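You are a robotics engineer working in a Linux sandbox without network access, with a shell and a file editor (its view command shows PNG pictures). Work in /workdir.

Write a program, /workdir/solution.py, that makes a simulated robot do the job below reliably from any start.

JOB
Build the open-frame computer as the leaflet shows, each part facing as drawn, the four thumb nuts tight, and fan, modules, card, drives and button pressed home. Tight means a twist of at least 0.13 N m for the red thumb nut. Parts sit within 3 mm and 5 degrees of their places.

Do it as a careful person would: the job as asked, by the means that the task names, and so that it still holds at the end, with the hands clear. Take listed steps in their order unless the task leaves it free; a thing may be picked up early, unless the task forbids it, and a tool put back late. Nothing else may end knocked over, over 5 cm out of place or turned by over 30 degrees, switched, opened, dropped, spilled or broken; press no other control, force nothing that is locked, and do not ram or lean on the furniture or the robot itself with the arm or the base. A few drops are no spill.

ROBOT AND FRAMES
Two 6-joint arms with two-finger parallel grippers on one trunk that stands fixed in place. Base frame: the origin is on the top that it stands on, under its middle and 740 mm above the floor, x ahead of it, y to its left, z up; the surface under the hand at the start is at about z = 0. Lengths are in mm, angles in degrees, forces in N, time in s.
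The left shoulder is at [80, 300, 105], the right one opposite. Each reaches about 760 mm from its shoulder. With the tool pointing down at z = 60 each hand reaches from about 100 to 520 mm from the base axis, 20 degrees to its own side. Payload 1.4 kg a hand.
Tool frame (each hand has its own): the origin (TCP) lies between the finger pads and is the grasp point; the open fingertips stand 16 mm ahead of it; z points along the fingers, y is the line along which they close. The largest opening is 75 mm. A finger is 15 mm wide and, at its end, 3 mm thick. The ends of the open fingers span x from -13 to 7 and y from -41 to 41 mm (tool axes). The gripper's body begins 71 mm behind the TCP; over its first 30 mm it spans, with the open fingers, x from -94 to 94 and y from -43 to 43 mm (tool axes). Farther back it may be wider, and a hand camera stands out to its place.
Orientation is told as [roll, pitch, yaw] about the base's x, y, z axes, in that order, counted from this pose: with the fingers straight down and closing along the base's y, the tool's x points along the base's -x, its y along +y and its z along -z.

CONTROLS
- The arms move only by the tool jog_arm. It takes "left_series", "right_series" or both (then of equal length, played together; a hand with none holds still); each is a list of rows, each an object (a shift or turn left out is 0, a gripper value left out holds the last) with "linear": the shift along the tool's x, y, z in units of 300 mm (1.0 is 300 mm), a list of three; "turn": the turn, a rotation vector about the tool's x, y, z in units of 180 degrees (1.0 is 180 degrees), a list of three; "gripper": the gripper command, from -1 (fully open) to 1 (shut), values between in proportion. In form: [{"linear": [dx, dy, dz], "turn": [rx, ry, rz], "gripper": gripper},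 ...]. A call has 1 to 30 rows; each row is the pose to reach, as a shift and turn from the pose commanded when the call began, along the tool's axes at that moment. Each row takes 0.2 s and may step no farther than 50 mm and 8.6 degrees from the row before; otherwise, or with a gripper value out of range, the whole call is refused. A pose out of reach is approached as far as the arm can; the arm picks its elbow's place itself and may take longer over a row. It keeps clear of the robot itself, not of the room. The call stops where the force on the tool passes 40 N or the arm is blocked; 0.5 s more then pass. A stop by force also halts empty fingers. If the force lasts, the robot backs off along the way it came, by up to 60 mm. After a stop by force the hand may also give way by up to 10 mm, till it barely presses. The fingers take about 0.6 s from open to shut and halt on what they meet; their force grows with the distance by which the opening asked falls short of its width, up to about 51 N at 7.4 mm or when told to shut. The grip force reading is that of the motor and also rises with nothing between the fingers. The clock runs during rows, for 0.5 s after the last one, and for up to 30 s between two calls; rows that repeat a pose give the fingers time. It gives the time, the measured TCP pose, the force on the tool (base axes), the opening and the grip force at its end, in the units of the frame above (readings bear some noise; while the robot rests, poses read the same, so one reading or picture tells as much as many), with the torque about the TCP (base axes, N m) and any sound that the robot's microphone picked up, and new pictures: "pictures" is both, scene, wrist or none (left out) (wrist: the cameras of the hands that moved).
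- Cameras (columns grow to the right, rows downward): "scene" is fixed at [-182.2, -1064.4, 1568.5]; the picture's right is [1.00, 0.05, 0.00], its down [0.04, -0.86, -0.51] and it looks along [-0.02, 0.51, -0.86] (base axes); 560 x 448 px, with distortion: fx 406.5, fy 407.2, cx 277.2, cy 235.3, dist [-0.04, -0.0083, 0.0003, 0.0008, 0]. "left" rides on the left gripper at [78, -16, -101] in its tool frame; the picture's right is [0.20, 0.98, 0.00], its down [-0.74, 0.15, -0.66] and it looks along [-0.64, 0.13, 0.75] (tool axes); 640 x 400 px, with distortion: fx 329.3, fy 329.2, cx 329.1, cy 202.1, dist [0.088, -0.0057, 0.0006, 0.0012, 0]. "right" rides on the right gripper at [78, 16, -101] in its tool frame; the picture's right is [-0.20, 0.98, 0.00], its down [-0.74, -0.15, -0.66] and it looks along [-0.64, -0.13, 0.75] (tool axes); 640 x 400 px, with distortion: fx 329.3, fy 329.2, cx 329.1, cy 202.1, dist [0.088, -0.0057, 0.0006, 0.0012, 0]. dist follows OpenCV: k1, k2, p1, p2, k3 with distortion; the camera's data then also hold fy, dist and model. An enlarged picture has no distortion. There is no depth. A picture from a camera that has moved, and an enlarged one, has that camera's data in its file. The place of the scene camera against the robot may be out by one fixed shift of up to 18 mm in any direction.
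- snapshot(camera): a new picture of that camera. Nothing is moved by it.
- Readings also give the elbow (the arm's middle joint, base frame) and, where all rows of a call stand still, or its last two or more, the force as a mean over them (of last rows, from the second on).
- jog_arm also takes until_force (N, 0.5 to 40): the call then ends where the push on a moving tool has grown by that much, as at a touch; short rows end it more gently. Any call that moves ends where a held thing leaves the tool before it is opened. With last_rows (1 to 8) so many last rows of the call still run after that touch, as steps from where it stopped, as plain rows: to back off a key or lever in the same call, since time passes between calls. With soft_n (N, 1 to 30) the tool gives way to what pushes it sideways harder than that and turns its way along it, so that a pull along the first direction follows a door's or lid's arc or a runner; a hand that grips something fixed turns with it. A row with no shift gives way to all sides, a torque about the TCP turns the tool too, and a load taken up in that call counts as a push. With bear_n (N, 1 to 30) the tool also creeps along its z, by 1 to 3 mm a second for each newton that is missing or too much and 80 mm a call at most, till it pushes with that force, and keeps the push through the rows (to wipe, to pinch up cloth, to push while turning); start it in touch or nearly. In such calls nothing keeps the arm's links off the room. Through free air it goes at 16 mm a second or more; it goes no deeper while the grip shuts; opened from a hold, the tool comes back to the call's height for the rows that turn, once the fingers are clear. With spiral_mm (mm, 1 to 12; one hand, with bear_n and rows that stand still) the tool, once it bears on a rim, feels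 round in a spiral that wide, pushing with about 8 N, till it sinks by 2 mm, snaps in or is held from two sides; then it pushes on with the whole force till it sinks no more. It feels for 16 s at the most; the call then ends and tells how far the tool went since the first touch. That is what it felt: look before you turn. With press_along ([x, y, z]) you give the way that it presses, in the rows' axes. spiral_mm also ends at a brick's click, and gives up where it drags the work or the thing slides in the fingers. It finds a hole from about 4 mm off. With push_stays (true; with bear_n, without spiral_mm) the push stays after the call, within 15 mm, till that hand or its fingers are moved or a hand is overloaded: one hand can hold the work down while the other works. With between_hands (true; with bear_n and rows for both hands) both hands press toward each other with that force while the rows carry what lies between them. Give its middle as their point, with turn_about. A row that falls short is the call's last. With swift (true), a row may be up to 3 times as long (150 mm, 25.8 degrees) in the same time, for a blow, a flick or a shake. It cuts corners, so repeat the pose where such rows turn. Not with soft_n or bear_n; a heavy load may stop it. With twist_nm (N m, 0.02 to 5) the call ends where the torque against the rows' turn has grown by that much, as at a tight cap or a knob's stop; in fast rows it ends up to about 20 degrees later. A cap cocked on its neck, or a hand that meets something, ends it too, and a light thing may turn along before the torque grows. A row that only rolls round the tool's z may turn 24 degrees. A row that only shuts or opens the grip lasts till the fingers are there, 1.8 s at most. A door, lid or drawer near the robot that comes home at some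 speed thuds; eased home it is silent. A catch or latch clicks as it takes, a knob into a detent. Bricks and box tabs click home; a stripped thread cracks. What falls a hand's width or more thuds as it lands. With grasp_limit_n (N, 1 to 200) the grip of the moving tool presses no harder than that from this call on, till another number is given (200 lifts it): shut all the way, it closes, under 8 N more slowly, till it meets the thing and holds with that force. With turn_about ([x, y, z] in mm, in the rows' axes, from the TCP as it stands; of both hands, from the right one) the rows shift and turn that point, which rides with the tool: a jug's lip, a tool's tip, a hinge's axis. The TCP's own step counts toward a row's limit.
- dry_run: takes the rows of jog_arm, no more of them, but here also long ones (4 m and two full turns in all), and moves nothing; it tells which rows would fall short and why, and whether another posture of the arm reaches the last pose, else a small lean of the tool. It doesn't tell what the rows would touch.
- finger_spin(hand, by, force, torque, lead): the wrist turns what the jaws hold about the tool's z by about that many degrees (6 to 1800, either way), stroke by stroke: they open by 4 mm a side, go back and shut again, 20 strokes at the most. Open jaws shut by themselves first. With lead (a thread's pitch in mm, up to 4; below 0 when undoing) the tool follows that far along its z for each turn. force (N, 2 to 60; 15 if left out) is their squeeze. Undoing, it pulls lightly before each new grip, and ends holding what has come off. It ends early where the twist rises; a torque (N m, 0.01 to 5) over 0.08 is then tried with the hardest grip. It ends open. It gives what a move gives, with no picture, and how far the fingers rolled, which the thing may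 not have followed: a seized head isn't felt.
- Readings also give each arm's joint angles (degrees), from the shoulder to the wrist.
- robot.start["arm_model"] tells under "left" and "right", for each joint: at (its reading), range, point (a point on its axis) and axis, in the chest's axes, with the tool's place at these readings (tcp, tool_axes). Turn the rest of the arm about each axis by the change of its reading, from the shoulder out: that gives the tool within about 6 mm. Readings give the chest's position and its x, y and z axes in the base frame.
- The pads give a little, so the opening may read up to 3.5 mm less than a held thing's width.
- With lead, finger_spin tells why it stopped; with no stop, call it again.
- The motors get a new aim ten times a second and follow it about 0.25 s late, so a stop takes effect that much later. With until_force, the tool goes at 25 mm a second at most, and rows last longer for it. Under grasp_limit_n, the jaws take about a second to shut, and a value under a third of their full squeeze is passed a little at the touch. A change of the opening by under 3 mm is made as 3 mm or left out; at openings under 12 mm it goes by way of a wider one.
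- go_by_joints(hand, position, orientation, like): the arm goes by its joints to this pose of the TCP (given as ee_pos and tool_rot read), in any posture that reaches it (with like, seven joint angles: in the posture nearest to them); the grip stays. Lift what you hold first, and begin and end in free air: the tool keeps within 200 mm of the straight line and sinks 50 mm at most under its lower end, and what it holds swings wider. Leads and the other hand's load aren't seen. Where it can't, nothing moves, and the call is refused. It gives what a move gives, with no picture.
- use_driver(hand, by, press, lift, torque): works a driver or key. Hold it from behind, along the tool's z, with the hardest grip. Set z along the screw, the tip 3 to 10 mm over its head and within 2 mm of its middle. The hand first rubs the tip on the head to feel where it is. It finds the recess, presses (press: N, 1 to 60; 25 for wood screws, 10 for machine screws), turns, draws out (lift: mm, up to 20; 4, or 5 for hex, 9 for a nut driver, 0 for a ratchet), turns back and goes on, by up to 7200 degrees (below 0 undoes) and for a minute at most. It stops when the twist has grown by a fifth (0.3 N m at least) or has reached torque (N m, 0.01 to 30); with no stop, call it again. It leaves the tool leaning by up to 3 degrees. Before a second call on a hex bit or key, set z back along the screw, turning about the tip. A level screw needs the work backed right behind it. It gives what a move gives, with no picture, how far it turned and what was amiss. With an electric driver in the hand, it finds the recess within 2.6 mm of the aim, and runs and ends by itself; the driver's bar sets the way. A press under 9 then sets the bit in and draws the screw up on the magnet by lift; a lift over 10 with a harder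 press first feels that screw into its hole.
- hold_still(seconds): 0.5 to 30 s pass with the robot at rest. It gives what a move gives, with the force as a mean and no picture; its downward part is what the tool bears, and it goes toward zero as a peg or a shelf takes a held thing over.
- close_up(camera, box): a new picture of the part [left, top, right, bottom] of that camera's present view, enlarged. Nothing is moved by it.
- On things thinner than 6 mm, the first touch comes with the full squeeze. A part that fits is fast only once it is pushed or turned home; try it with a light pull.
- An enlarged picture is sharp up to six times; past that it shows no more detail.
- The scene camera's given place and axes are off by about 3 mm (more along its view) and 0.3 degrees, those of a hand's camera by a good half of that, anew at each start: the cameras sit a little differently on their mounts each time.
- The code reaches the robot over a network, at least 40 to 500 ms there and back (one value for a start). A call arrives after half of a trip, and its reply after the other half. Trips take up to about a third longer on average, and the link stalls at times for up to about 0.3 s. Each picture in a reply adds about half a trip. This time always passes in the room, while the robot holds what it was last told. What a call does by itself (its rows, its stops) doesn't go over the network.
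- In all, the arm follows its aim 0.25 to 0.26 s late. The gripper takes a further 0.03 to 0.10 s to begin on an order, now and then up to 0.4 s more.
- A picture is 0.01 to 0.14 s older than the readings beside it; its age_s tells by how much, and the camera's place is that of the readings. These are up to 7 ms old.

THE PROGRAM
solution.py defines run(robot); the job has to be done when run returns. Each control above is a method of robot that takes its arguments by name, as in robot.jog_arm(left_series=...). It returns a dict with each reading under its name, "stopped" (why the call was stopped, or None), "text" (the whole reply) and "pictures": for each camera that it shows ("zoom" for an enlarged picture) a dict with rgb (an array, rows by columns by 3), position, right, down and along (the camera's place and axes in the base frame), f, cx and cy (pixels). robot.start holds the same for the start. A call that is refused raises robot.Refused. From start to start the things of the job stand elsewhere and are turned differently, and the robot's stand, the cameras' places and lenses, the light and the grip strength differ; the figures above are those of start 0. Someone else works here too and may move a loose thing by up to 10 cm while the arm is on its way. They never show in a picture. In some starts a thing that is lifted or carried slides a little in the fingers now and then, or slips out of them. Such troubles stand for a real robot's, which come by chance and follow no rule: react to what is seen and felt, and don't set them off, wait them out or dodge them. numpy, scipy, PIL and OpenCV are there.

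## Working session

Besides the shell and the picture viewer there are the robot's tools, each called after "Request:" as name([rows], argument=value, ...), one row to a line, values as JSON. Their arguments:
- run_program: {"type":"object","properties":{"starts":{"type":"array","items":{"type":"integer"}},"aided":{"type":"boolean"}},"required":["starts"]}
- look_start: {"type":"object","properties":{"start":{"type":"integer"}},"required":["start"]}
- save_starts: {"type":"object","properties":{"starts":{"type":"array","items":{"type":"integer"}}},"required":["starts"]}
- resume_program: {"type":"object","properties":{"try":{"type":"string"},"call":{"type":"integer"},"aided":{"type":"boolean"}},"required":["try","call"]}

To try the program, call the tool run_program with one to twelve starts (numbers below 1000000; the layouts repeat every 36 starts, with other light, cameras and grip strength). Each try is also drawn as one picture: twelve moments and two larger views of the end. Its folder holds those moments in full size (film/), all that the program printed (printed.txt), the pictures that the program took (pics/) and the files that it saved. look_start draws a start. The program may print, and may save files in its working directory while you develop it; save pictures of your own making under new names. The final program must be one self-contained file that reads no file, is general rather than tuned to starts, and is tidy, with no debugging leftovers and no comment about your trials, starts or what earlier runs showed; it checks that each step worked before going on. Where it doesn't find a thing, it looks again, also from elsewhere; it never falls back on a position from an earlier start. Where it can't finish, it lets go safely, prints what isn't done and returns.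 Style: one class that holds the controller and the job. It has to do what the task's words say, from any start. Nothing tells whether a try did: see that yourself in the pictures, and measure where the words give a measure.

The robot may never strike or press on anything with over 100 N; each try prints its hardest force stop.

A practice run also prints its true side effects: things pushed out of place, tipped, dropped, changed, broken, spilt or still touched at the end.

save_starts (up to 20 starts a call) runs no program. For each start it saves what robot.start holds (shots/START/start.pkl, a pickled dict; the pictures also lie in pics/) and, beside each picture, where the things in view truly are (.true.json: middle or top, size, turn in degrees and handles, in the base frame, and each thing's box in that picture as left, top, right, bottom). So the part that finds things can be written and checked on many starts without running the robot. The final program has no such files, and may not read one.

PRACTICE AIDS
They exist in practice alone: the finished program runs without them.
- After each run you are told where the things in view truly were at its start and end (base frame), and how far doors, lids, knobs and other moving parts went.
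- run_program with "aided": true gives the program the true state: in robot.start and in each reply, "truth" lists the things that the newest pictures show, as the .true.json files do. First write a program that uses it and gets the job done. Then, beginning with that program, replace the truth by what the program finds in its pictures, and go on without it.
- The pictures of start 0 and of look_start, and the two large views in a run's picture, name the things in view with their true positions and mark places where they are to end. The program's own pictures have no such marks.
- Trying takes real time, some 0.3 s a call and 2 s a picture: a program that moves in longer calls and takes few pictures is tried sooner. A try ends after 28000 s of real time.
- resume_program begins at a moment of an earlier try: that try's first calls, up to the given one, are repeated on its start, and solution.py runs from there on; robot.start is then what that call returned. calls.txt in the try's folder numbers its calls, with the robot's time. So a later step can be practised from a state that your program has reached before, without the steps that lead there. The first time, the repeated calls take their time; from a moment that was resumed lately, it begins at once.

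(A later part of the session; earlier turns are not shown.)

```bash
cd /workdir; ls; wc -l src/*.py dev/harness.py; cat mk.sh
```

```text
dev
k0.py
mk.sh
mont.py
pics
runs
see.py
shots
show.py
solution.py
src
start0
tab.py
  138 src/a_geom.py
  189 src/b_shapes.py
  165 src/c_vision.py
   37 src/d_parts.py
  361 src/e_ctrl.py
   22 src/f_find.py
   69 dev/harness.py
  981 total
#!/bin/bash
cd /workdir/src; cat [a-z]_*.py > /workdir/dev/core.py
```

```bash
cd /workdir; cat src/a_geom.py src/b_shapes.py
```

```text
"""Builds the open-frame computer.

Every part has a small solid model. The hand cameras fit these models to their pictures, and a Kalman
filter turns the fits into the places of the parts and the errors of the arms' readings. Moves are planned
in joint space against the same models. Lengths are in mm, joint angles in degrees.
"""
import itertools
from types import SimpleNamespace as Record

import cv2
import numpy as np
from scipy.spatial.distance import cdist
from scipy.spatial.transform import Rotation

# ---------------------------------------------------------------- rigid motions

DEG = np.pi / 180
EYE = np.eye(4)


def pose(R=np.eye(3), p=(0, 0, 0)):
    T = np.eye(4)
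    T[:3, :3], T[:3, 3] = R, p
    return T


def spin(vector):
    return cv2.Rodrigues(np.array(vector, float))[0]


def at(x=0., y=0., z=0., yaw=0., pitch=0., roll=0.):
    return pose(spin([0, 0, yaw * DEG]) @ spin([0, pitch * DEG, 0]) @ spin([roll * DEG, 0, 0]), (x, y, z))


def inv(T):
    return np.linalg.inv(T)


def apply(T, points):
    return np.asarray(points, float) @ T[:3, :3].T + T[:3, 3]


def nudge(T, step):
    """T moved by a shift and a rotation vector along its own axes."""
    return T @ pose(spin(step[3:]), step[:3])


def between(A, B):
    """The step with which nudge takes A to B."""
    D = inv(A) @ B
    return np.r_[D[:3, 3], Rotation.from_matrix(D[:3, :3]).as_rotvec()]


def adjoint(T):
    """Carries a small step given in the frame T over to the frame that T is given in."""
    A = np.kron(np.eye(2), T[:3, :3])
    A[:3, 3:] = np.cross(T[:3, 3], T[:3, :3].T).T
    return A


def spread(shift, turn):
    """A covariance of steps from deviations in mm and degrees."""
    return np.diag(np.r_[np.ones(3) * shift, np.ones(3) * turn * DEG] ** 2)


def norm(v):
    return np.linalg.norm(v, axis=-1)


# ---------------------------------------------------------------- the arm

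DOWN = at(pitch=180)
LINKS = [((0, 0, 0), 2), ((20, 0, 0), 1), ((0, 0, 264), 1), ((245, 0, 60), 1), ((74, 0, 0), 2), ((0, 0, 0), 0)]
FLANGE = at(166.3, 0, -44, pitch=90)
LOW = np.array([-140, -80, -64, -88, -88, -118.])
HIGH = np.array([140, 118, 85, 88, 88, 118.])
FRICTION = np.array([[-.45, -1.5, -1.2, -.6, -.9, -.65], [.4, 1., .8, .6, .9, .65]])
STIFFNESS = np.array([80, 80, 80, 10, 10, 10]) * 1000 * DEG
FINGER = [(-71, -94, 7, 2, 28), (-52, -67.5, 5.1, 3.8, 25.1), (-10.4, -28.5, 5.35, .67, 7.6), (15, -6.3, 5.7, 0, 2.93),
          (16, -3, 4, 0, 2)]
OPEN = 75.


def chain(base, q):
    """The frames of the six links and of the tool, for any number of postures."""
    q = np.asarray(q, float) * DEG
    T, frames = base, []
    for joint, (offset, axis) in enumerate(LINKS):
        link = np.tile(pose(p=offset), q.shape[:-1] + (1, 1))
        a, b = (axis + 1) % 3, (axis + 2) % 3
        link[..., a, a] = link[..., b, b] = np.cos(q[..., joint])
        link[..., b, a] = np.sin(q[..., joint])
        link[..., a, b] = -link[..., b, a]
        T = T @ link
        frames.append(T)
    return np.stack(frames + [T @ FLANGE], -3)


def posture(base, tool):
    """The joint angles for tool poses; NaN where they are too far."""
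    T = inv(base) @ tool @ inv(FLANGE)
    x, y, z = np.moveaxis(T[..., :3, 3], -1, 0)
    swing = np.arctan2(y, x)
    c, s = np.cos(swing)[..., None], np.sin(swing)[..., None]
    out, across = c * T[..., 0, :3] + s * T[..., 1, :3], c * T[..., 1, :3] - s * T[..., 0, :3]
    pitch = np.arctan2(-T[..., 2, 0], out[..., 0])
    pitch = np.where(pitch < -2, pitch + 2 * np.pi, pitch)
    r, h = np.hypot(x, y) - 20 - 74 * np.cos(pitch), z + 74 * np.sin(pitch)
    d, upper, fore = np.hypot(r, h), 264, np.hypot(245, 60)
    with np.errstate(invalid='ignore'):
        shoulder = np.pi / 2 - np.arctan2(h, r) - np.arccos((upper ** 2 + d * d - fore ** 2) / (2 * upper * d))
        elbow = np.pi / 2 + np.arctan2(60, 245) - np.arccos((upper ** 2 + fore ** 2 - d * d) / (2 * upper * fore))
    return np.stack([swing, shoulder, elbow, pitch - shoulder - elbow, np.arcsin(np.clip(across[..., 0], -1, 1)),
                     np.arctan2(-across[..., 2], across[..., 1])], -1) / DEG


def jacobian(frames, T):
    """The step of the frame T, riding on the tool, for a degree of each joint."""
    axes = np.array([frames[j][:3, axis] for j, (_, axis) in enumerate(LINKS)]) * DEG
    return np.c_[np.cross(axes, T[:3, 3] - frames[:6, :3, 3]) @ T[:3, :3], axes @ T[:3, :3]].T


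def hand_balls(width, side):
    """Balls (x, y, z, radius) that fill the fingers, the gripper and its camera."""
    balls = []
    for z in (14.5, 10, 4, -3, -11, -21, -34, -49, -64):
        back, front, thick = (np.interp(z, [f[0] for f in FINGER], [f[k] for f in FINGER]) for k in (1, 2, 4))
        r = thick / 2
        for x in np.linspace(back + r, front - r, 4):
            balls += [(x, sign * (width / 2 + r), z, r * (1 if z > -15 else 1.15)) for sign in (-1, 1)]
    balls += [(x, y, -88, 23) for x in (-74, -44, -14) for y in (-36, 0, 36)]
    balls += [(-44, 0, -120, 40), (-44, 0, -160, 42), (30, -8 * side, -118, 14), (78, -16 * side, -103, 25)]
    return np.array(balls)


ARM_BALLS = ([(1, (0, 0, z), 46) for z in (70, 135, 200, 264)] + [(2, (x, 0, 60), 42) for x in (60, 120, 180, 245)]
             + [(3, (37, 0, 0), 40), (3, (74, 0, 55), 42)])

# ---------------------------------------------------------------- solid models

COLOURS = dict(wood=(165, 115, 65), pcb=(32, 105, 56), black=(42, 42, 42), hole=(14, 14, 14), blue=(40, 85, 155),
               cream=(215, 205, 180), yellow=(225, 185, 50), plate=(172, 172, 170), white=(215, 212, 200),
               red=(165, 25, 15), purple=(95, 50, 140), orange=(215, 115, 45), green=(65, 160, 70),
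               grey=(108, 108, 108), steel=(150, 150, 150), teal=(22, 48, 54))
INK = .03


def prism(outline, z0, z1, colour, weight=1., T=EYE, top=None, circle=None):
    """A convex solid. Its weight tells how much its edges count in a fit."""
    outline = np.array(outline, float)
    return Record(foot=outline, top=outline if top is None else np.array(top, float), z=(z0, z1), colour=colour,
                  weight=weight, T=T, circle=circle)


def oblong(x0, x1, y0, y1):
    return [(x0, y0), (x1, y0), (x1, y1), (x0, y1)]


def box(x, y, length, width, *rest):
    return prism(oblong(x - length / 2, x + length / 2, y - width / 2, y + width / 2), *rest)


def disc(x, y, r, *rest):
    a = np.arange(16) * np.pi / 8
    return prism(np.c_[x + 1.01 * r * np.cos(a), y + 1.01 * r * np.sin(a)], *rest, circle=(x, y, r))


def ticks(length, step):
    n = max(int(length / step + .4), 1)
    return (np.arange(n)[:, None] + .5) / n


def solid_edges(s, step):
    """Rows of point, tangent and radius; a radius marks the outline of a cylinder, which depends on the view."""
    (z0, z1), runs = s.z, []
    levels = [(s.top, z1)] if z1 - z0 < .3 else [(s.foot, z0), (s.top, z1)]

    def line(a, b, radius=0.):
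        u = ticks(norm(b - a), step)
        runs.append(np.c_[a + u * (b - a), 0 * u + (b - a) / norm(b - a), 0 * u + radius])

    if s.circle:
        x, y, r = s.circle
        a = ticks(max(6.3 * r, 16 * step), step) * 2 * np.pi
        runs += [np.c_[x + r * np.cos(a), y + r * np.sin(a), z + 0 * a, -np.sin(a), np.cos(a), 0 * a, 0 * a]
                 for _, z in levels]
        for sign in (-1, 1)[:2 * len(levels) - 2]:
            line(np.r_[x, y, z0], np.r_[x, y, z1], sign * r)
    else:
        for i in range(len(s.foot)):
            for ring, z in levels:
                line(np.r_[ring[i - 1], z], np.r_[ring[i], z])
            if len(levels) > 1:
                line(np.r_[s.foot[i], z0], np.r_[s.top[i], z1])
    rows = np.concatenate(runs)
    return np.c_[apply(s.T, rows[:, :3]), rows[:, 3:6] @ s.T[:3, :3].T, rows[:, 6]]


def shape(solids, step=.8):
    """Prepares solids for ray casting (planes), for fitting (edge points) and for planning (boxes)."""
    planes, edges, corners, boxes = [], [np.zeros((0, 9))], [], []
    for k, s in enumerate(solids):
        foot, top = np.insert(s.foot, 2, s.z[0], 1), np.insert(s.top, 2, s.z[1], 1)
        n = np.cross(np.roll(foot, -1, 0) - foot, top - foot)
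        n = np.r_[n / norm(n)[:, None], [[0, 0, 1], [0, 0, -1]]]
        d = (n * np.r_[foot, top[:1], foot[:1]]).sum(1)
        n = n @ s.T[:3, :3].T
        planes.append(np.c_[n, d + n @ s.T[:3, 3], np.full(len(n), k)])
        own = np.r_[foot, top]
        corners.append(apply(s.T, own))
        if s.z[1] - s.z[0] > .3:
            boxes.append((s.T @ pose(p=(own.min(0) + own.max(0)) / 2), np.ptp(own, axis=0) / 2))
        if s.weight:
            rows = solid_edges(s, step)
            edges.append(np.c_[rows, np.full(len(rows), k), np.full(len(rows), s.weight)])
    planes, corners = np.concatenate(planes).astype(np.float32), np.concatenate(corners)
    owner = planes[:, 4].astype(int)
    hull = np.concatenate([apply(T, list(itertools.product(*(np.linspace(-h, h, int(h / 9) + 2) for h in half))))
                           for T, half in sorted(boxes, key=lambda b: -np.sort(b[1])[1:].prod())[:3]])
    return Record(normals=planes[:, :3], offsets=planes[:, 3], owner=owner,
                  first=np.searchsorted(owner, np.arange(len(solids))), edges=np.concatenate(edges), hull=hull,
                  names=np.array([s.colour for s in solids]), colours=np.array([COLOURS[s.colour] for s in solids], float),
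                  middle=(corners.min(0) + corners.max(0)) / 2, radius=norm(np.ptp(corners, axis=0)) / 2,
                  box_poses=np.array([b[0] for b in boxes]), box_halves=np.array([b[1] for b in boxes]))


def gripper_shape(width, weight=0.):
    solids = [box(-42, 0, 104, 110, -110, -68, 'black', 0)]
    for sign in (-1, 1):
        rings = [oblong(back, front, *sorted(sign * (width / 2 + np.array([gap, thick]))))
                 for _, back, front, gap, thick in FINGER]
        solids += [prism(rings[k], FINGER[k][0], FINGER[k + 1][0], 'black', weight * (k > 0), top=rings[k + 1])
                   for k in range(4)]
    return shape(solids)


CORNERS = [(-1, -1), (1, 1), (-1, 1), (1, -1)]
HOLES = [(94.3 * a, 77.3 * b) for a, b in CORNERS]
POSTS = [(-33, 8.1), (77.2, 8.1)]
SOCKET = (22.1, 8.1)
SLOTS = [(16, -42), (16, -62)]
CARD_SLOT = (-69.1, 14.1)
BOARD_X = -52
BAYS = [(133.7, 40.3), (93.6, 40.3)]
RING = (113.7, -55)
PLATE_Z = 18.
STUD = 28.


def frame_solids():
    solids = [box(0, 0, 336, 195.4, -5.4, 0, 'plate'), disc(*RING, 19, 0, 16.2, 'black'),
              disc(*RING, 10.6, 16.2, 16.2 + INK, 'hole', .5)]
    for x, y in HOLES:
        solids += [disc(BOARD_X + x, y, 2, 0, STUD - 2, 'steel'), disc(BOARD_X + x, y, .8, STUD - 2, STUD, 'steel', 0)]
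    for x, y in BAYS:
        solids += [box(x, y, 15.6, 78.6, 0, 24.1, 'black'), box(x, y, 10.5, 73.8, 24.1, 24.1 + INK, 'hole', .5)]
    return solids


def board_solids():
    sx, sy = SOCKET
    solids = [box(0, 0, 203, 170, -1.6, 0, 'pcb'), box(sx, sy, 45, 45, 0, 2.7, 'cream'),
              prism([(-9.1, -23), (1.3, -23), (-9.1, -12.6)], 0, INK, 'yellow'),
              box(22.1, 49.9, 64.2, 15.2, 0, 19.8, 'black', .3), box(*CARD_SLOT, 9.1, 91.6, 0, 10, 'blue')]
    for x, y in HOLES:
        solids += [disc(x, y, 5.1, 0, INK, 'white', 2), disc(x, y, 2.65, 0, 2 * INK, 'steel')]
    for x, y in SLOTS:
        solids += [box(x, y, 140.6, 8.5, 0, 7.15, 'black'), box(x, y, 136.1, 4, 7.15, 7.15 + INK, 'hole', .3)]
    for a, b in CORNERS:
        solids += [box(sx + 21 * a, sy + 15.25 * b, 3.2, 7.1, 2.7, 5.4, 'cream', .5),
                   box(sx + 15.25 * a, sy + 21 * b, 7.1, 3.2, 2.7, 5.4, 'cream', .5)]
    for x, y in POSTS:
        solids += [disc(x, y, 4, 0, 11.6, 'steel', 0), disc(x, y, 2, 11.6, 24.5, 'steel', .5),
                   disc(x, y, .8, 24.5, 26.5, 'steel', 0)]
    for k in range(4):
        solids += [disc(-22.1 - 8 * k, 48.2, 3, 0, 7.5, 'steel', 0), disc(-22.1 - 8 * k, 48.2, 2.8, 7.5, 7.5 + INK, 'white', .5)]
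    return solids + [box(x, 74.3, length, 22, 0, height, 'steel', .5)
                     for x, length, height in ((-36.1, 18, 23.7), (-12, 20, 29.7), (14, 20, 29.7), (40.1, 18, 17.7))]


def cut_square(half, cut):
    return [(cut - half, -half), (half, -half), (half, half), (-half, half), (-half, cut - half)]


def sink_solids():
    solids = [box(0, 0, 54.9, 56, 3, 28.4, 'steel'), box(0, 0, 128, 15.9, 3, 5.2, 'black', 1.5),
              box(0, 0, 30, 30, 0, 3, 'steel', 0)]
    for a in (-1, 1):
        solids += [disc(55 * a, 0, 3, 5.2, 5.2 + INK, 'steel', 2), disc(23.5 * a, 23.5 * a, 2, 28.4, 35, 'steel', .5)]
    return solids


def card_solids():
    solids = [box(0, -2, 16.3, 140, 12.6, 70.1, 'black'), box(.2, -42, 12.2, 47.9, 70.1, 70.1 + INK, 'green', 2),
              box(0, 68.7, 18, 1.3, 12.6, 76, 'steel', .5), box(0, 2.9, 1.6, 84, 0, 12.6, 'yellow', 0)]
    face = at(8.15, yaw=90, roll=90)
    for y in (-37.6, 25.3):
        solids += [disc(y, 38.2, 25.4, 0, INK, 'green', 1, face), disc(y, 38.2, 22.6, 0, 2 * INK, 'black', 1, face)]
    return solids


SHAPES = dict(
    frame=shape(frame_solids(), 1.5),
    board=shape(board_solids(), 1.5),
    spacer=shape([disc(0, 0, 6.5, 0, 16, 'white'), disc(0, 0, 2.5, 16, 16 + INK, 'grey')]),
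    nut=shape([disc(0, 0, 9, 6.4, 20, 'red'), disc(0, 0, 6.1, 0, 6.4, 'red'), disc(0, 0, 2.3, 20, 20 + INK, 'hole')]),
    button=shape([disc(0, 0, 10, 0, 13.2, 'black'), disc(0, 0, 13.5, 13.2, 21.4, 'steel'),
                  disc(0, 0, 9.55, 21.4, 23.4, 'green')]),
    chip=shape([prism(cut_square(19, 5.1), 0, 1.5, 'pcb'), prism(cut_square(16.1, 8), 1.5, 4.4, 'steel'),
                prism([(-11.2, -11.2), (-.9, -11.2), (-11.2, -.9)], 4.4, 4.4 + INK, 'yellow')]),
    sink=shape(sink_solids()),
    fan=shape([box(0, 0, 56, 56, 0, 15, 'black'), disc(0, 0, 26.3, 15, 15 + INK, 'teal', .5),
               disc(0, 0, 8, 15, 15 + 2 * INK, 'white', 2)]
              + [disc(23.6 * a, 23.6 * b, 2.2, 15, 15 + INK, 'hole', 2) for a, b in CORNERS]),
    module=shape([box(0, 0, 133, 6.5, 7.5, 34, 'white'), box(46.4, 0, 30.4, 6.9, 27.6, 34.4, 'purple', 2),
                  box(0, 0, 133, 1.3, 0, 7.5, 'pcb', 0)]),
    card=shape(card_solids()),
    drive=shape([box(0, 0, 6.6, 70, 0, 100, 'blue'), box(0, 28, 7.2, 15, 94.2, 100.3, 'orange', 2),
                 box(0, 61.5, 57.2, 60.7, 0, INK, 'white', 1, at(3.3, yaw=90, roll=90))]),
    chip_stand=shape([box(0, 0, 48, 48, 0, 3, 'black'), box(0, 0, 26, 26, 3, 14, 'black', 0)]),
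    module_stand=shape([box(0, 0, 152, 70, 0, 10.5, 'grey')]),
    card_stand=shape([box(0, 0, 60, 120, 0, 15, 'grey')]),
    drive_stand=shape([box(0, 0, 80, 90, 0, 22, 'grey')]),
    board_stand=shape([box(0, 0, 150, 120, 0, 20, 'grey', 0)]),
    leaflet=shape([box(0, -3, 420, 6, 0, 297, 'white', 1, at(0, -96, 0, roll=-27))], 3),
)
```

```bash
cd /workdir; cat src/c_vision.py src/d_parts.py
```

```text
# ---------------------------------------------------------------- fitting models to pictures

OPPONENT = np.array([[1 / 3, 1 / 3, 1 / 3], [1.1, -1.1, 0], [.55, .55, -1.1]])


def camera_pose(picture):
    u, _, v = np.linalg.svd(np.array([picture['right'], picture['down'], picture['along']]).T)
    return pose(u @ v, picture['position'])


def make_view(picture):
    """The picture without lens distortion."""
    rgb, f, centre = picture['rgb'], picture['f'], np.array([picture['cx'], picture['cy']])
    valid = np.ones(rgb.shape[:2], bool)
    if 'dist' in picture:
        height, width = valid.shape
        old = np.array([[f, 0, centre[0]], [0, picture['fy'], centre[1]], [0, 0, 1]])
        f, centre = f * 1.125, centre * 1.125 - [20, 6]
        new = np.array([[f, 0, centre[0]], [0, f, centre[1]], [0, 0, 1]])
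        x, y = cv2.initUndistortRectifyMap(old, np.array(picture['dist']), None, new, (width + 40, height + 38), cv2.CV_32FC1)
        valid = (x > 0) & (y > 0) & (x < width - 1) & (y < height - 1)
        rgb = cv2.remap(rgb, x, y, cv2.INTER_CUBIC, borderMode=cv2.BORDER_REPLICATE)
    valid[:3] = valid[-3:] = valid[:, :3] = valid[:, -3:] = False
    return Record(rgb=rgb, f=f, centre=centre, valid=valid, blurred={})


def project(view, X):
    return view.f * X[..., :2] / np.maximum(X[..., 2:], 1) + view.centre


def rays(view, pixels):
    d = np.c_[(pixels - view.centre) / view.f, np.ones(len(pixels))]
    return d / norm(d)[:, None]


def lookup(image, pixels):
    """The image at these pixels, its border standing for all that lies beyond."""
    index = np.clip(np.rint(pixels), 0, [image.shape[1] - 1, image.shape[0] - 1]).astype(int)
    return image[index[..., 1], index[..., 0]]


def cast(scene, directions, up):
    """Sends rays from the origin into a list of (shape, pose): range, what is hit, its shade and whether it mirrors."""
    n = len(directions)
    ranges, hit, shiny = np.full(n, 1e5), np.full(n, -1), np.zeros(n, bool)
    shade = np.tile(np.array(COLOURS['wood'], float), (n, 1))
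    for number, (model, T) in enumerate(scene):
        middle = apply(T, model.middle)
        along = directions @ middle
        k = np.flatnonzero((middle @ middle - along ** 2 < model.radius ** 2) & (along > -model.radius))
        if not len(k):
            continue
        slope = (directions[k] @ T[:3, :3]).astype(np.float32) @ model.normals.T
        slope[slope == 0] = 1e-9
        t = (model.offsets + model.normals @ (T[:3, 3] @ T[:3, :3]).astype(np.float32)) / slope
        entering = np.where(slope < 0, t, -1e6)
        near = np.maximum.reduceat(entering, model.first, 1)
        near[(near > np.minimum.reduceat(np.where(slope > 0, t, 1e6), model.first, 1)) | (near < 0)] = 1e6
        closer = near.min(1) < ranges[k]
        k, near = k[closer], near[closer]
        solid = near.argmin(1)
        face = np.where(model.owner == solid[:, None], entering[closer], -1e7).argmax(1)
        light = .6 + .4 * np.clip(model.normals[face] @ (up @ T[:3, :3]), -.5, 1)
        ranges[k], hit[k], shiny[k] = near.min(1), number * 1000 + solid, model.names[solid] == 'steel'
        shade[k] = model.colours[solid] * light[:, None]
    return ranges, hit, shade, shiny


def visible_edges(view, model, M, others, most):
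    """The edge points of the model at M (camera frame) that show, with the step in colour expected across each."""
    E = model.edges
    X, t = apply(M, E[:, :3]), E[:, 3:6] @ M[:3, :3].T
    k = E[:, 6] != 0
    v = X[k] - t[k] * (X[k] * t[k]).sum(1)[:, None]
    d = norm(v)[:, None] + 1e-6
    sine = np.clip(E[k, 6:7] / d, -.9, .9)
    X[k] += E[k, 6:7] * (np.cross(t[k], v) * np.sqrt(1 - sine ** 2) - sine * v) / d
    u, tangent = project(view, X), t[:, :2] - X[:, :2] * t[:, 2:] / np.maximum(X[:, 2:], 1)
    k = np.flatnonzero((X[:, 2] > 15) & lookup(view.valid, u) & (norm(tangent) > .15))
    k = k[np.linspace(0, len(k) - 1, min(len(k), 3 * most)).astype(int)]
    u, X, n = u[k], X[k], np.c_[-tangent[k, 1], tangent[k, 0]] / norm(tangent[k])[:, None]
    side = n * max(1., view.f / 600)
    ranges, hit, shade, shiny = (a.reshape((3, len(k)) + a.shape[1:])
                                 for a in cast([(model, M)] + others, rays(view, np.r_[u - side, u + side, u]), view.up))
    change = (np.log(shade[1] + 10) - np.log(shade[0] + 10)) @ OPPONENT.T
    g = np.flatnonzero((ranges[2] > norm(X) - .8) & (hit[:2] == E[k, 7]).any(0) & (norm(change) > .12))
    cell = np.floor(u[g] / 3.5) @ [3, 3000] + np.rint(np.abs(n[g, 0]) * 2)
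    g = g[np.sort(np.unique(cell, return_index=True)[1])]
    g = g[np.linspace(0, len(g) - 1, min(len(g), most)).astype(int)]
    X, n = X[g], n[g]
    slope = view.f / X[:, 2:] * np.c_[n, -(n * X[:, :2]).sum(1) / X[:, 2]] @ M[:3, :3]
    return Record(u=u[g], n=n, change=change[g], shiny=shiny[:2].any(0)[g], crease=(hit[0] == hit[1])[g],
                  weight=E[k[g], 8], J=np.c_[slope, np.cross(apply(inv(M), X), slope)])


def edge_candidates(view, e, reach, blur, count):
    """For each edge point, where picture edges cross its normal and how well each looks like the one expected."""
    if blur not in view.blurred:
        view.blurred[blur] = cv2.GaussianBlur(view.rgb.astype(np.float32), (0, 0), blur)
    step = max(.5, .6 * blur)
    offsets = np.arange(-np.ceil(reach / step) - 2, np.ceil(reach / step) + 3) * step
    P = e.u[:, None] + offsets[:, None] * e.n[:, None]
    along = np.c_[-e.n[:, 1], e.n[:, 0]][:, None] * max(1.5, 1.5 * blur)
    profile = sum(cv2.remap(view.blurred[blur], (P + a * along).astype(np.float32), None, cv2.INTER_LINEAR,
                            borderMode=cv2.BORDER_REPLICATE) for a in (-1, 0, 1)) / 3
    slope, offsets = norm(profile[:, 2:] - profile[:, :-2]), offsets[1:-1]
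    h = int(np.ceil(1.6 * max(blur, .9) / step))
    logs = np.log(np.pad(profile, ((0, 0), (h, h), (0, 0)), 'edge') + 10) @ OPPONENT.T.astype(np.float32)
    change = (logs[:, 2 * h:] - logs[:, :-2 * h])[:, 1:-1]
    size, expected, tint = norm(change) + 1e-6, norm(e.change)[:, None], norm(e.change[:, 1:])[:, None] + 1e-6
    cosine = np.einsum('nki,ni->nk', change, e.change) / size / expected
    tinted = np.einsum('nki,ni->nk', change[..., 1:], e.change[:, 1:]) / tint ** 2
    like = np.clip((cosine - .1) / .7, 0, 1)
    like = np.where(tint > .3, np.maximum(like * np.clip(.3 + 4 * tinted, .15, 1), np.clip(tinted / .45, 0, .9)), like)
    like = np.maximum(like, np.where(e.shiny[:, None], .6, .25 * e.crease[:, None] * (np.abs(cosine) > .7)))
    faint = np.where(e.shiny[:, None], .15, np.clip(.25 * expected, .1, .3))
    peak = np.zeros(slope.shape, bool)
    peak[:, 1:-1] = (slope[:, 1:-1] > np.maximum(slope[:, :-2], 1.5 * step)) & (slope[:, 1:-1] >= slope[:, 2:])
    quality = like * size ** 2 / (size ** 2 + faint ** 2) * peak * lookup(view.valid, P[:, 1:-1])
    j = np.argsort(-quality * (1 - .3 * np.abs(offsets) / reach), 1)[:, :count]
    i, inner = np.arange(len(j))[:, None], np.clip(j, 1, len(offsets) - 2)
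    a, b, c = slope[i, inner - 1], slope[i, inner], slope[i, inner + 1]
    return offsets[j] + step * np.clip(.5 * (a - c) / np.minimum(a - 2 * b + c, -1e-6), -.5, .5), quality[i, j]


def fit(view, model, prior, cov, others, rng, start=None):
    """The likeliest pose of the model in the camera frame, its information matrix and the share of edges found."""
    M, stiffness, fine = prior if start is None else start, inv(cov), float(np.clip(view.f / 900, .7, 1.5))
    for attempt in range(6):
        e = visible_edges(view, model, M, others, 250 if attempt < 1 else 400)
        if len(e.u) < 8:
            return None
        J, away, weight = e.J, between(prior, M), e.weight * min(1., 120 / e.weight.sum())
        doubt = np.sqrt(np.percentile(((J @ cov) * J).sum(1), 85))
        reach = np.clip(2.8 * doubt, 4 * fine, 60 * fine)
        offsets, quality = edge_candidates(view, e, reach, fine if reach < 14 * fine else 2 * fine, 4 if reach < 15 else 7)
        steps, scales = np.zeros((1, 6)), np.geomspace(1.8 * fine, .7 * fine, 6)
        if doubt > 1.2 * fine:
            scale = max(doubt / 5, 1.2 * fine)
            steps = np.r_[steps, 1.2 * rng.standard_normal((int(min(150 * doubt, 2500)), 6)) @ np.linalg.cholesky(cov).T]
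            grid = np.linspace(-reach, reach, 61)[:, None]
            table = (quality[:, None] * np.exp(-.5 * ((grid - offsets[:, None]) / scale) ** 2)).max(2) * weight[:, None]
            table[:, [0, -1]] = 0
            cells = np.clip(np.rint((steps @ J.T + reach) * 30 / reach), 0, 60).astype(int)
            merit = table[np.arange(len(J)), cells].sum(1) - .25 * ((steps + away) @ stiffness * (steps + away)).sum(1)
            steps, scales = steps[np.argsort(-merit)[:10]], np.geomspace(1.3 * scale, max(fine, scale / 3), 8)
        for scale in scales:
            errors = offsets - (steps @ J.T)[..., None]
            belief = quality * np.exp(-.5 * (errors / scale) ** 2)
            total = belief.sum(2)
            trust = weight * total / (total + .15) / scale ** 2
            info = (J.T * trust[:, None]) @ J
            pull = (trust * (belief * errors).sum(2) / (total + 1e-9)) @ J - (steps + away) @ stiffness
            steps = steps + np.linalg.solve(info + stiffness, pull[..., None])[..., 0]
        best = (belief.max(2) @ weight - .25 * ((steps + away) @ stiffness * (steps + away)).sum(1)).argmax()
        M, moved = nudge(M, steps[best]), J @ steps[best]
        if len(steps) == 1 and np.abs(moved).max() < 1.5 * fine:
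            break
        cov = inv(stiffness + info[best] / (30 if len(steps) > 1 else 5))
    found = (quality * np.exp(-.5 * ((offsets - moved[:, None]) / (1.2 * fine)) ** 2)).max(1)
    step = between(prior, M)
    return Record(M=M, step=step, info=info[best], score=found @ weight / weight.sum(), count=e.weight.sum(),
                  surprise=step @ stiffness @ step)


# ---------------------------------------------------------------- how each part is handled

PAD = 9.
ANY_YAW = range(0, 360, 15)


def grips(width, yaws, spots, leans, extra=0.):
    """Tool poses in a part's frame that put the pads on these spots, closing across the part's y turned by each yaw."""
    return [Record(T=at(x, y, z + .05 * abs(lean), yaw, lean) @ DOWN @ at(z=-PAD), width=width, lean=lean,
                   cost=extra + cost + (lean / 25) ** 2)
            for yaw in yaws for x, y, z, cost in spots for lean in leans]


def part(all_grips, turns, play, rise, mouth, push, stands):
    """turns: the yaws that look alike; play: room beside each finger; rise: the lift that frees it; mouth: how far it
    goes into its place; push: the force that seats it; stands: whether it can be put down on the table."""
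    return Record(grips=all_grips, turns=[at(yaw=yaw) for yaw in turns], round=len(turns) > 4, play=play, rise=rise,
                  mouth=mouth, push=push, stands=stands)


LEANS = range(-60, 61, 10)
PARTS = dict(
    spacer=part(grips(13, ANY_YAW, [(0, 0, 10, 0)], LEANS), ANY_YAW, 8, 12, STUD, 3, True),
    nut=part(grips(18, ANY_YAW, [(0, 0, 14.5, 0)], LEANS), ANY_YAW, 8, 12, 10.4, 3, True),
    button=part(grips(27, ANY_YAW, [(0, 0, 21.5, 0)], LEANS), ANY_YAW, 8, 12, 13.2, 25, True),
    chip=part(grips(38, range(0, 360, 90), [(0, 0, 5.8, 0)], range(-30, 31, 5)), [0], 6, 10, 2.7, 2, False),
    sink=part(grips(56, (0, 180), [(0, 0, 22, 0)], LEANS) + grips(55, (90, 270), [(0, 0, 23, 0)], LEANS, .5),
              (0, 180), 8, 12, 16.4, 4, True),
    fan=part(grips(56, range(0, 360, 90), [(0, 0, 10, 0)], LEANS), range(0, 360, 90), 8, 12, 6.6, 20, True),
    module=part(grips(6.6, (0, 180), [(x, 0, 26, abs(x) / 20) for x in range(-54, 55, 18)], LEANS), [0], 7, 14, 6, 28, False),
    card=part(grips(16.3, (90, 270), [(0, y, 58, abs(y) / 20) for y in range(-54, 55, 18)], LEANS), [0], 9, 18, 9, 28, False),
    drive=part(grips(6.8, (90, 270), [(0, y, z, abs(y) / 20 + (88 - z) / 40) for y, z in
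                                      ((0, 88), (-12, 88), (12, 88), (-24, 88), (24, 88), (-24, 66), (24, 66))], LEANS),
               [0], 7, 26, 24, 25, False),
    board=part(grips(43, (0, 180), [(14, 63.8, 12, 0)], range(-30, 31, 10)), [0], 6, 20, STUD - 16, 4, False),
)
```

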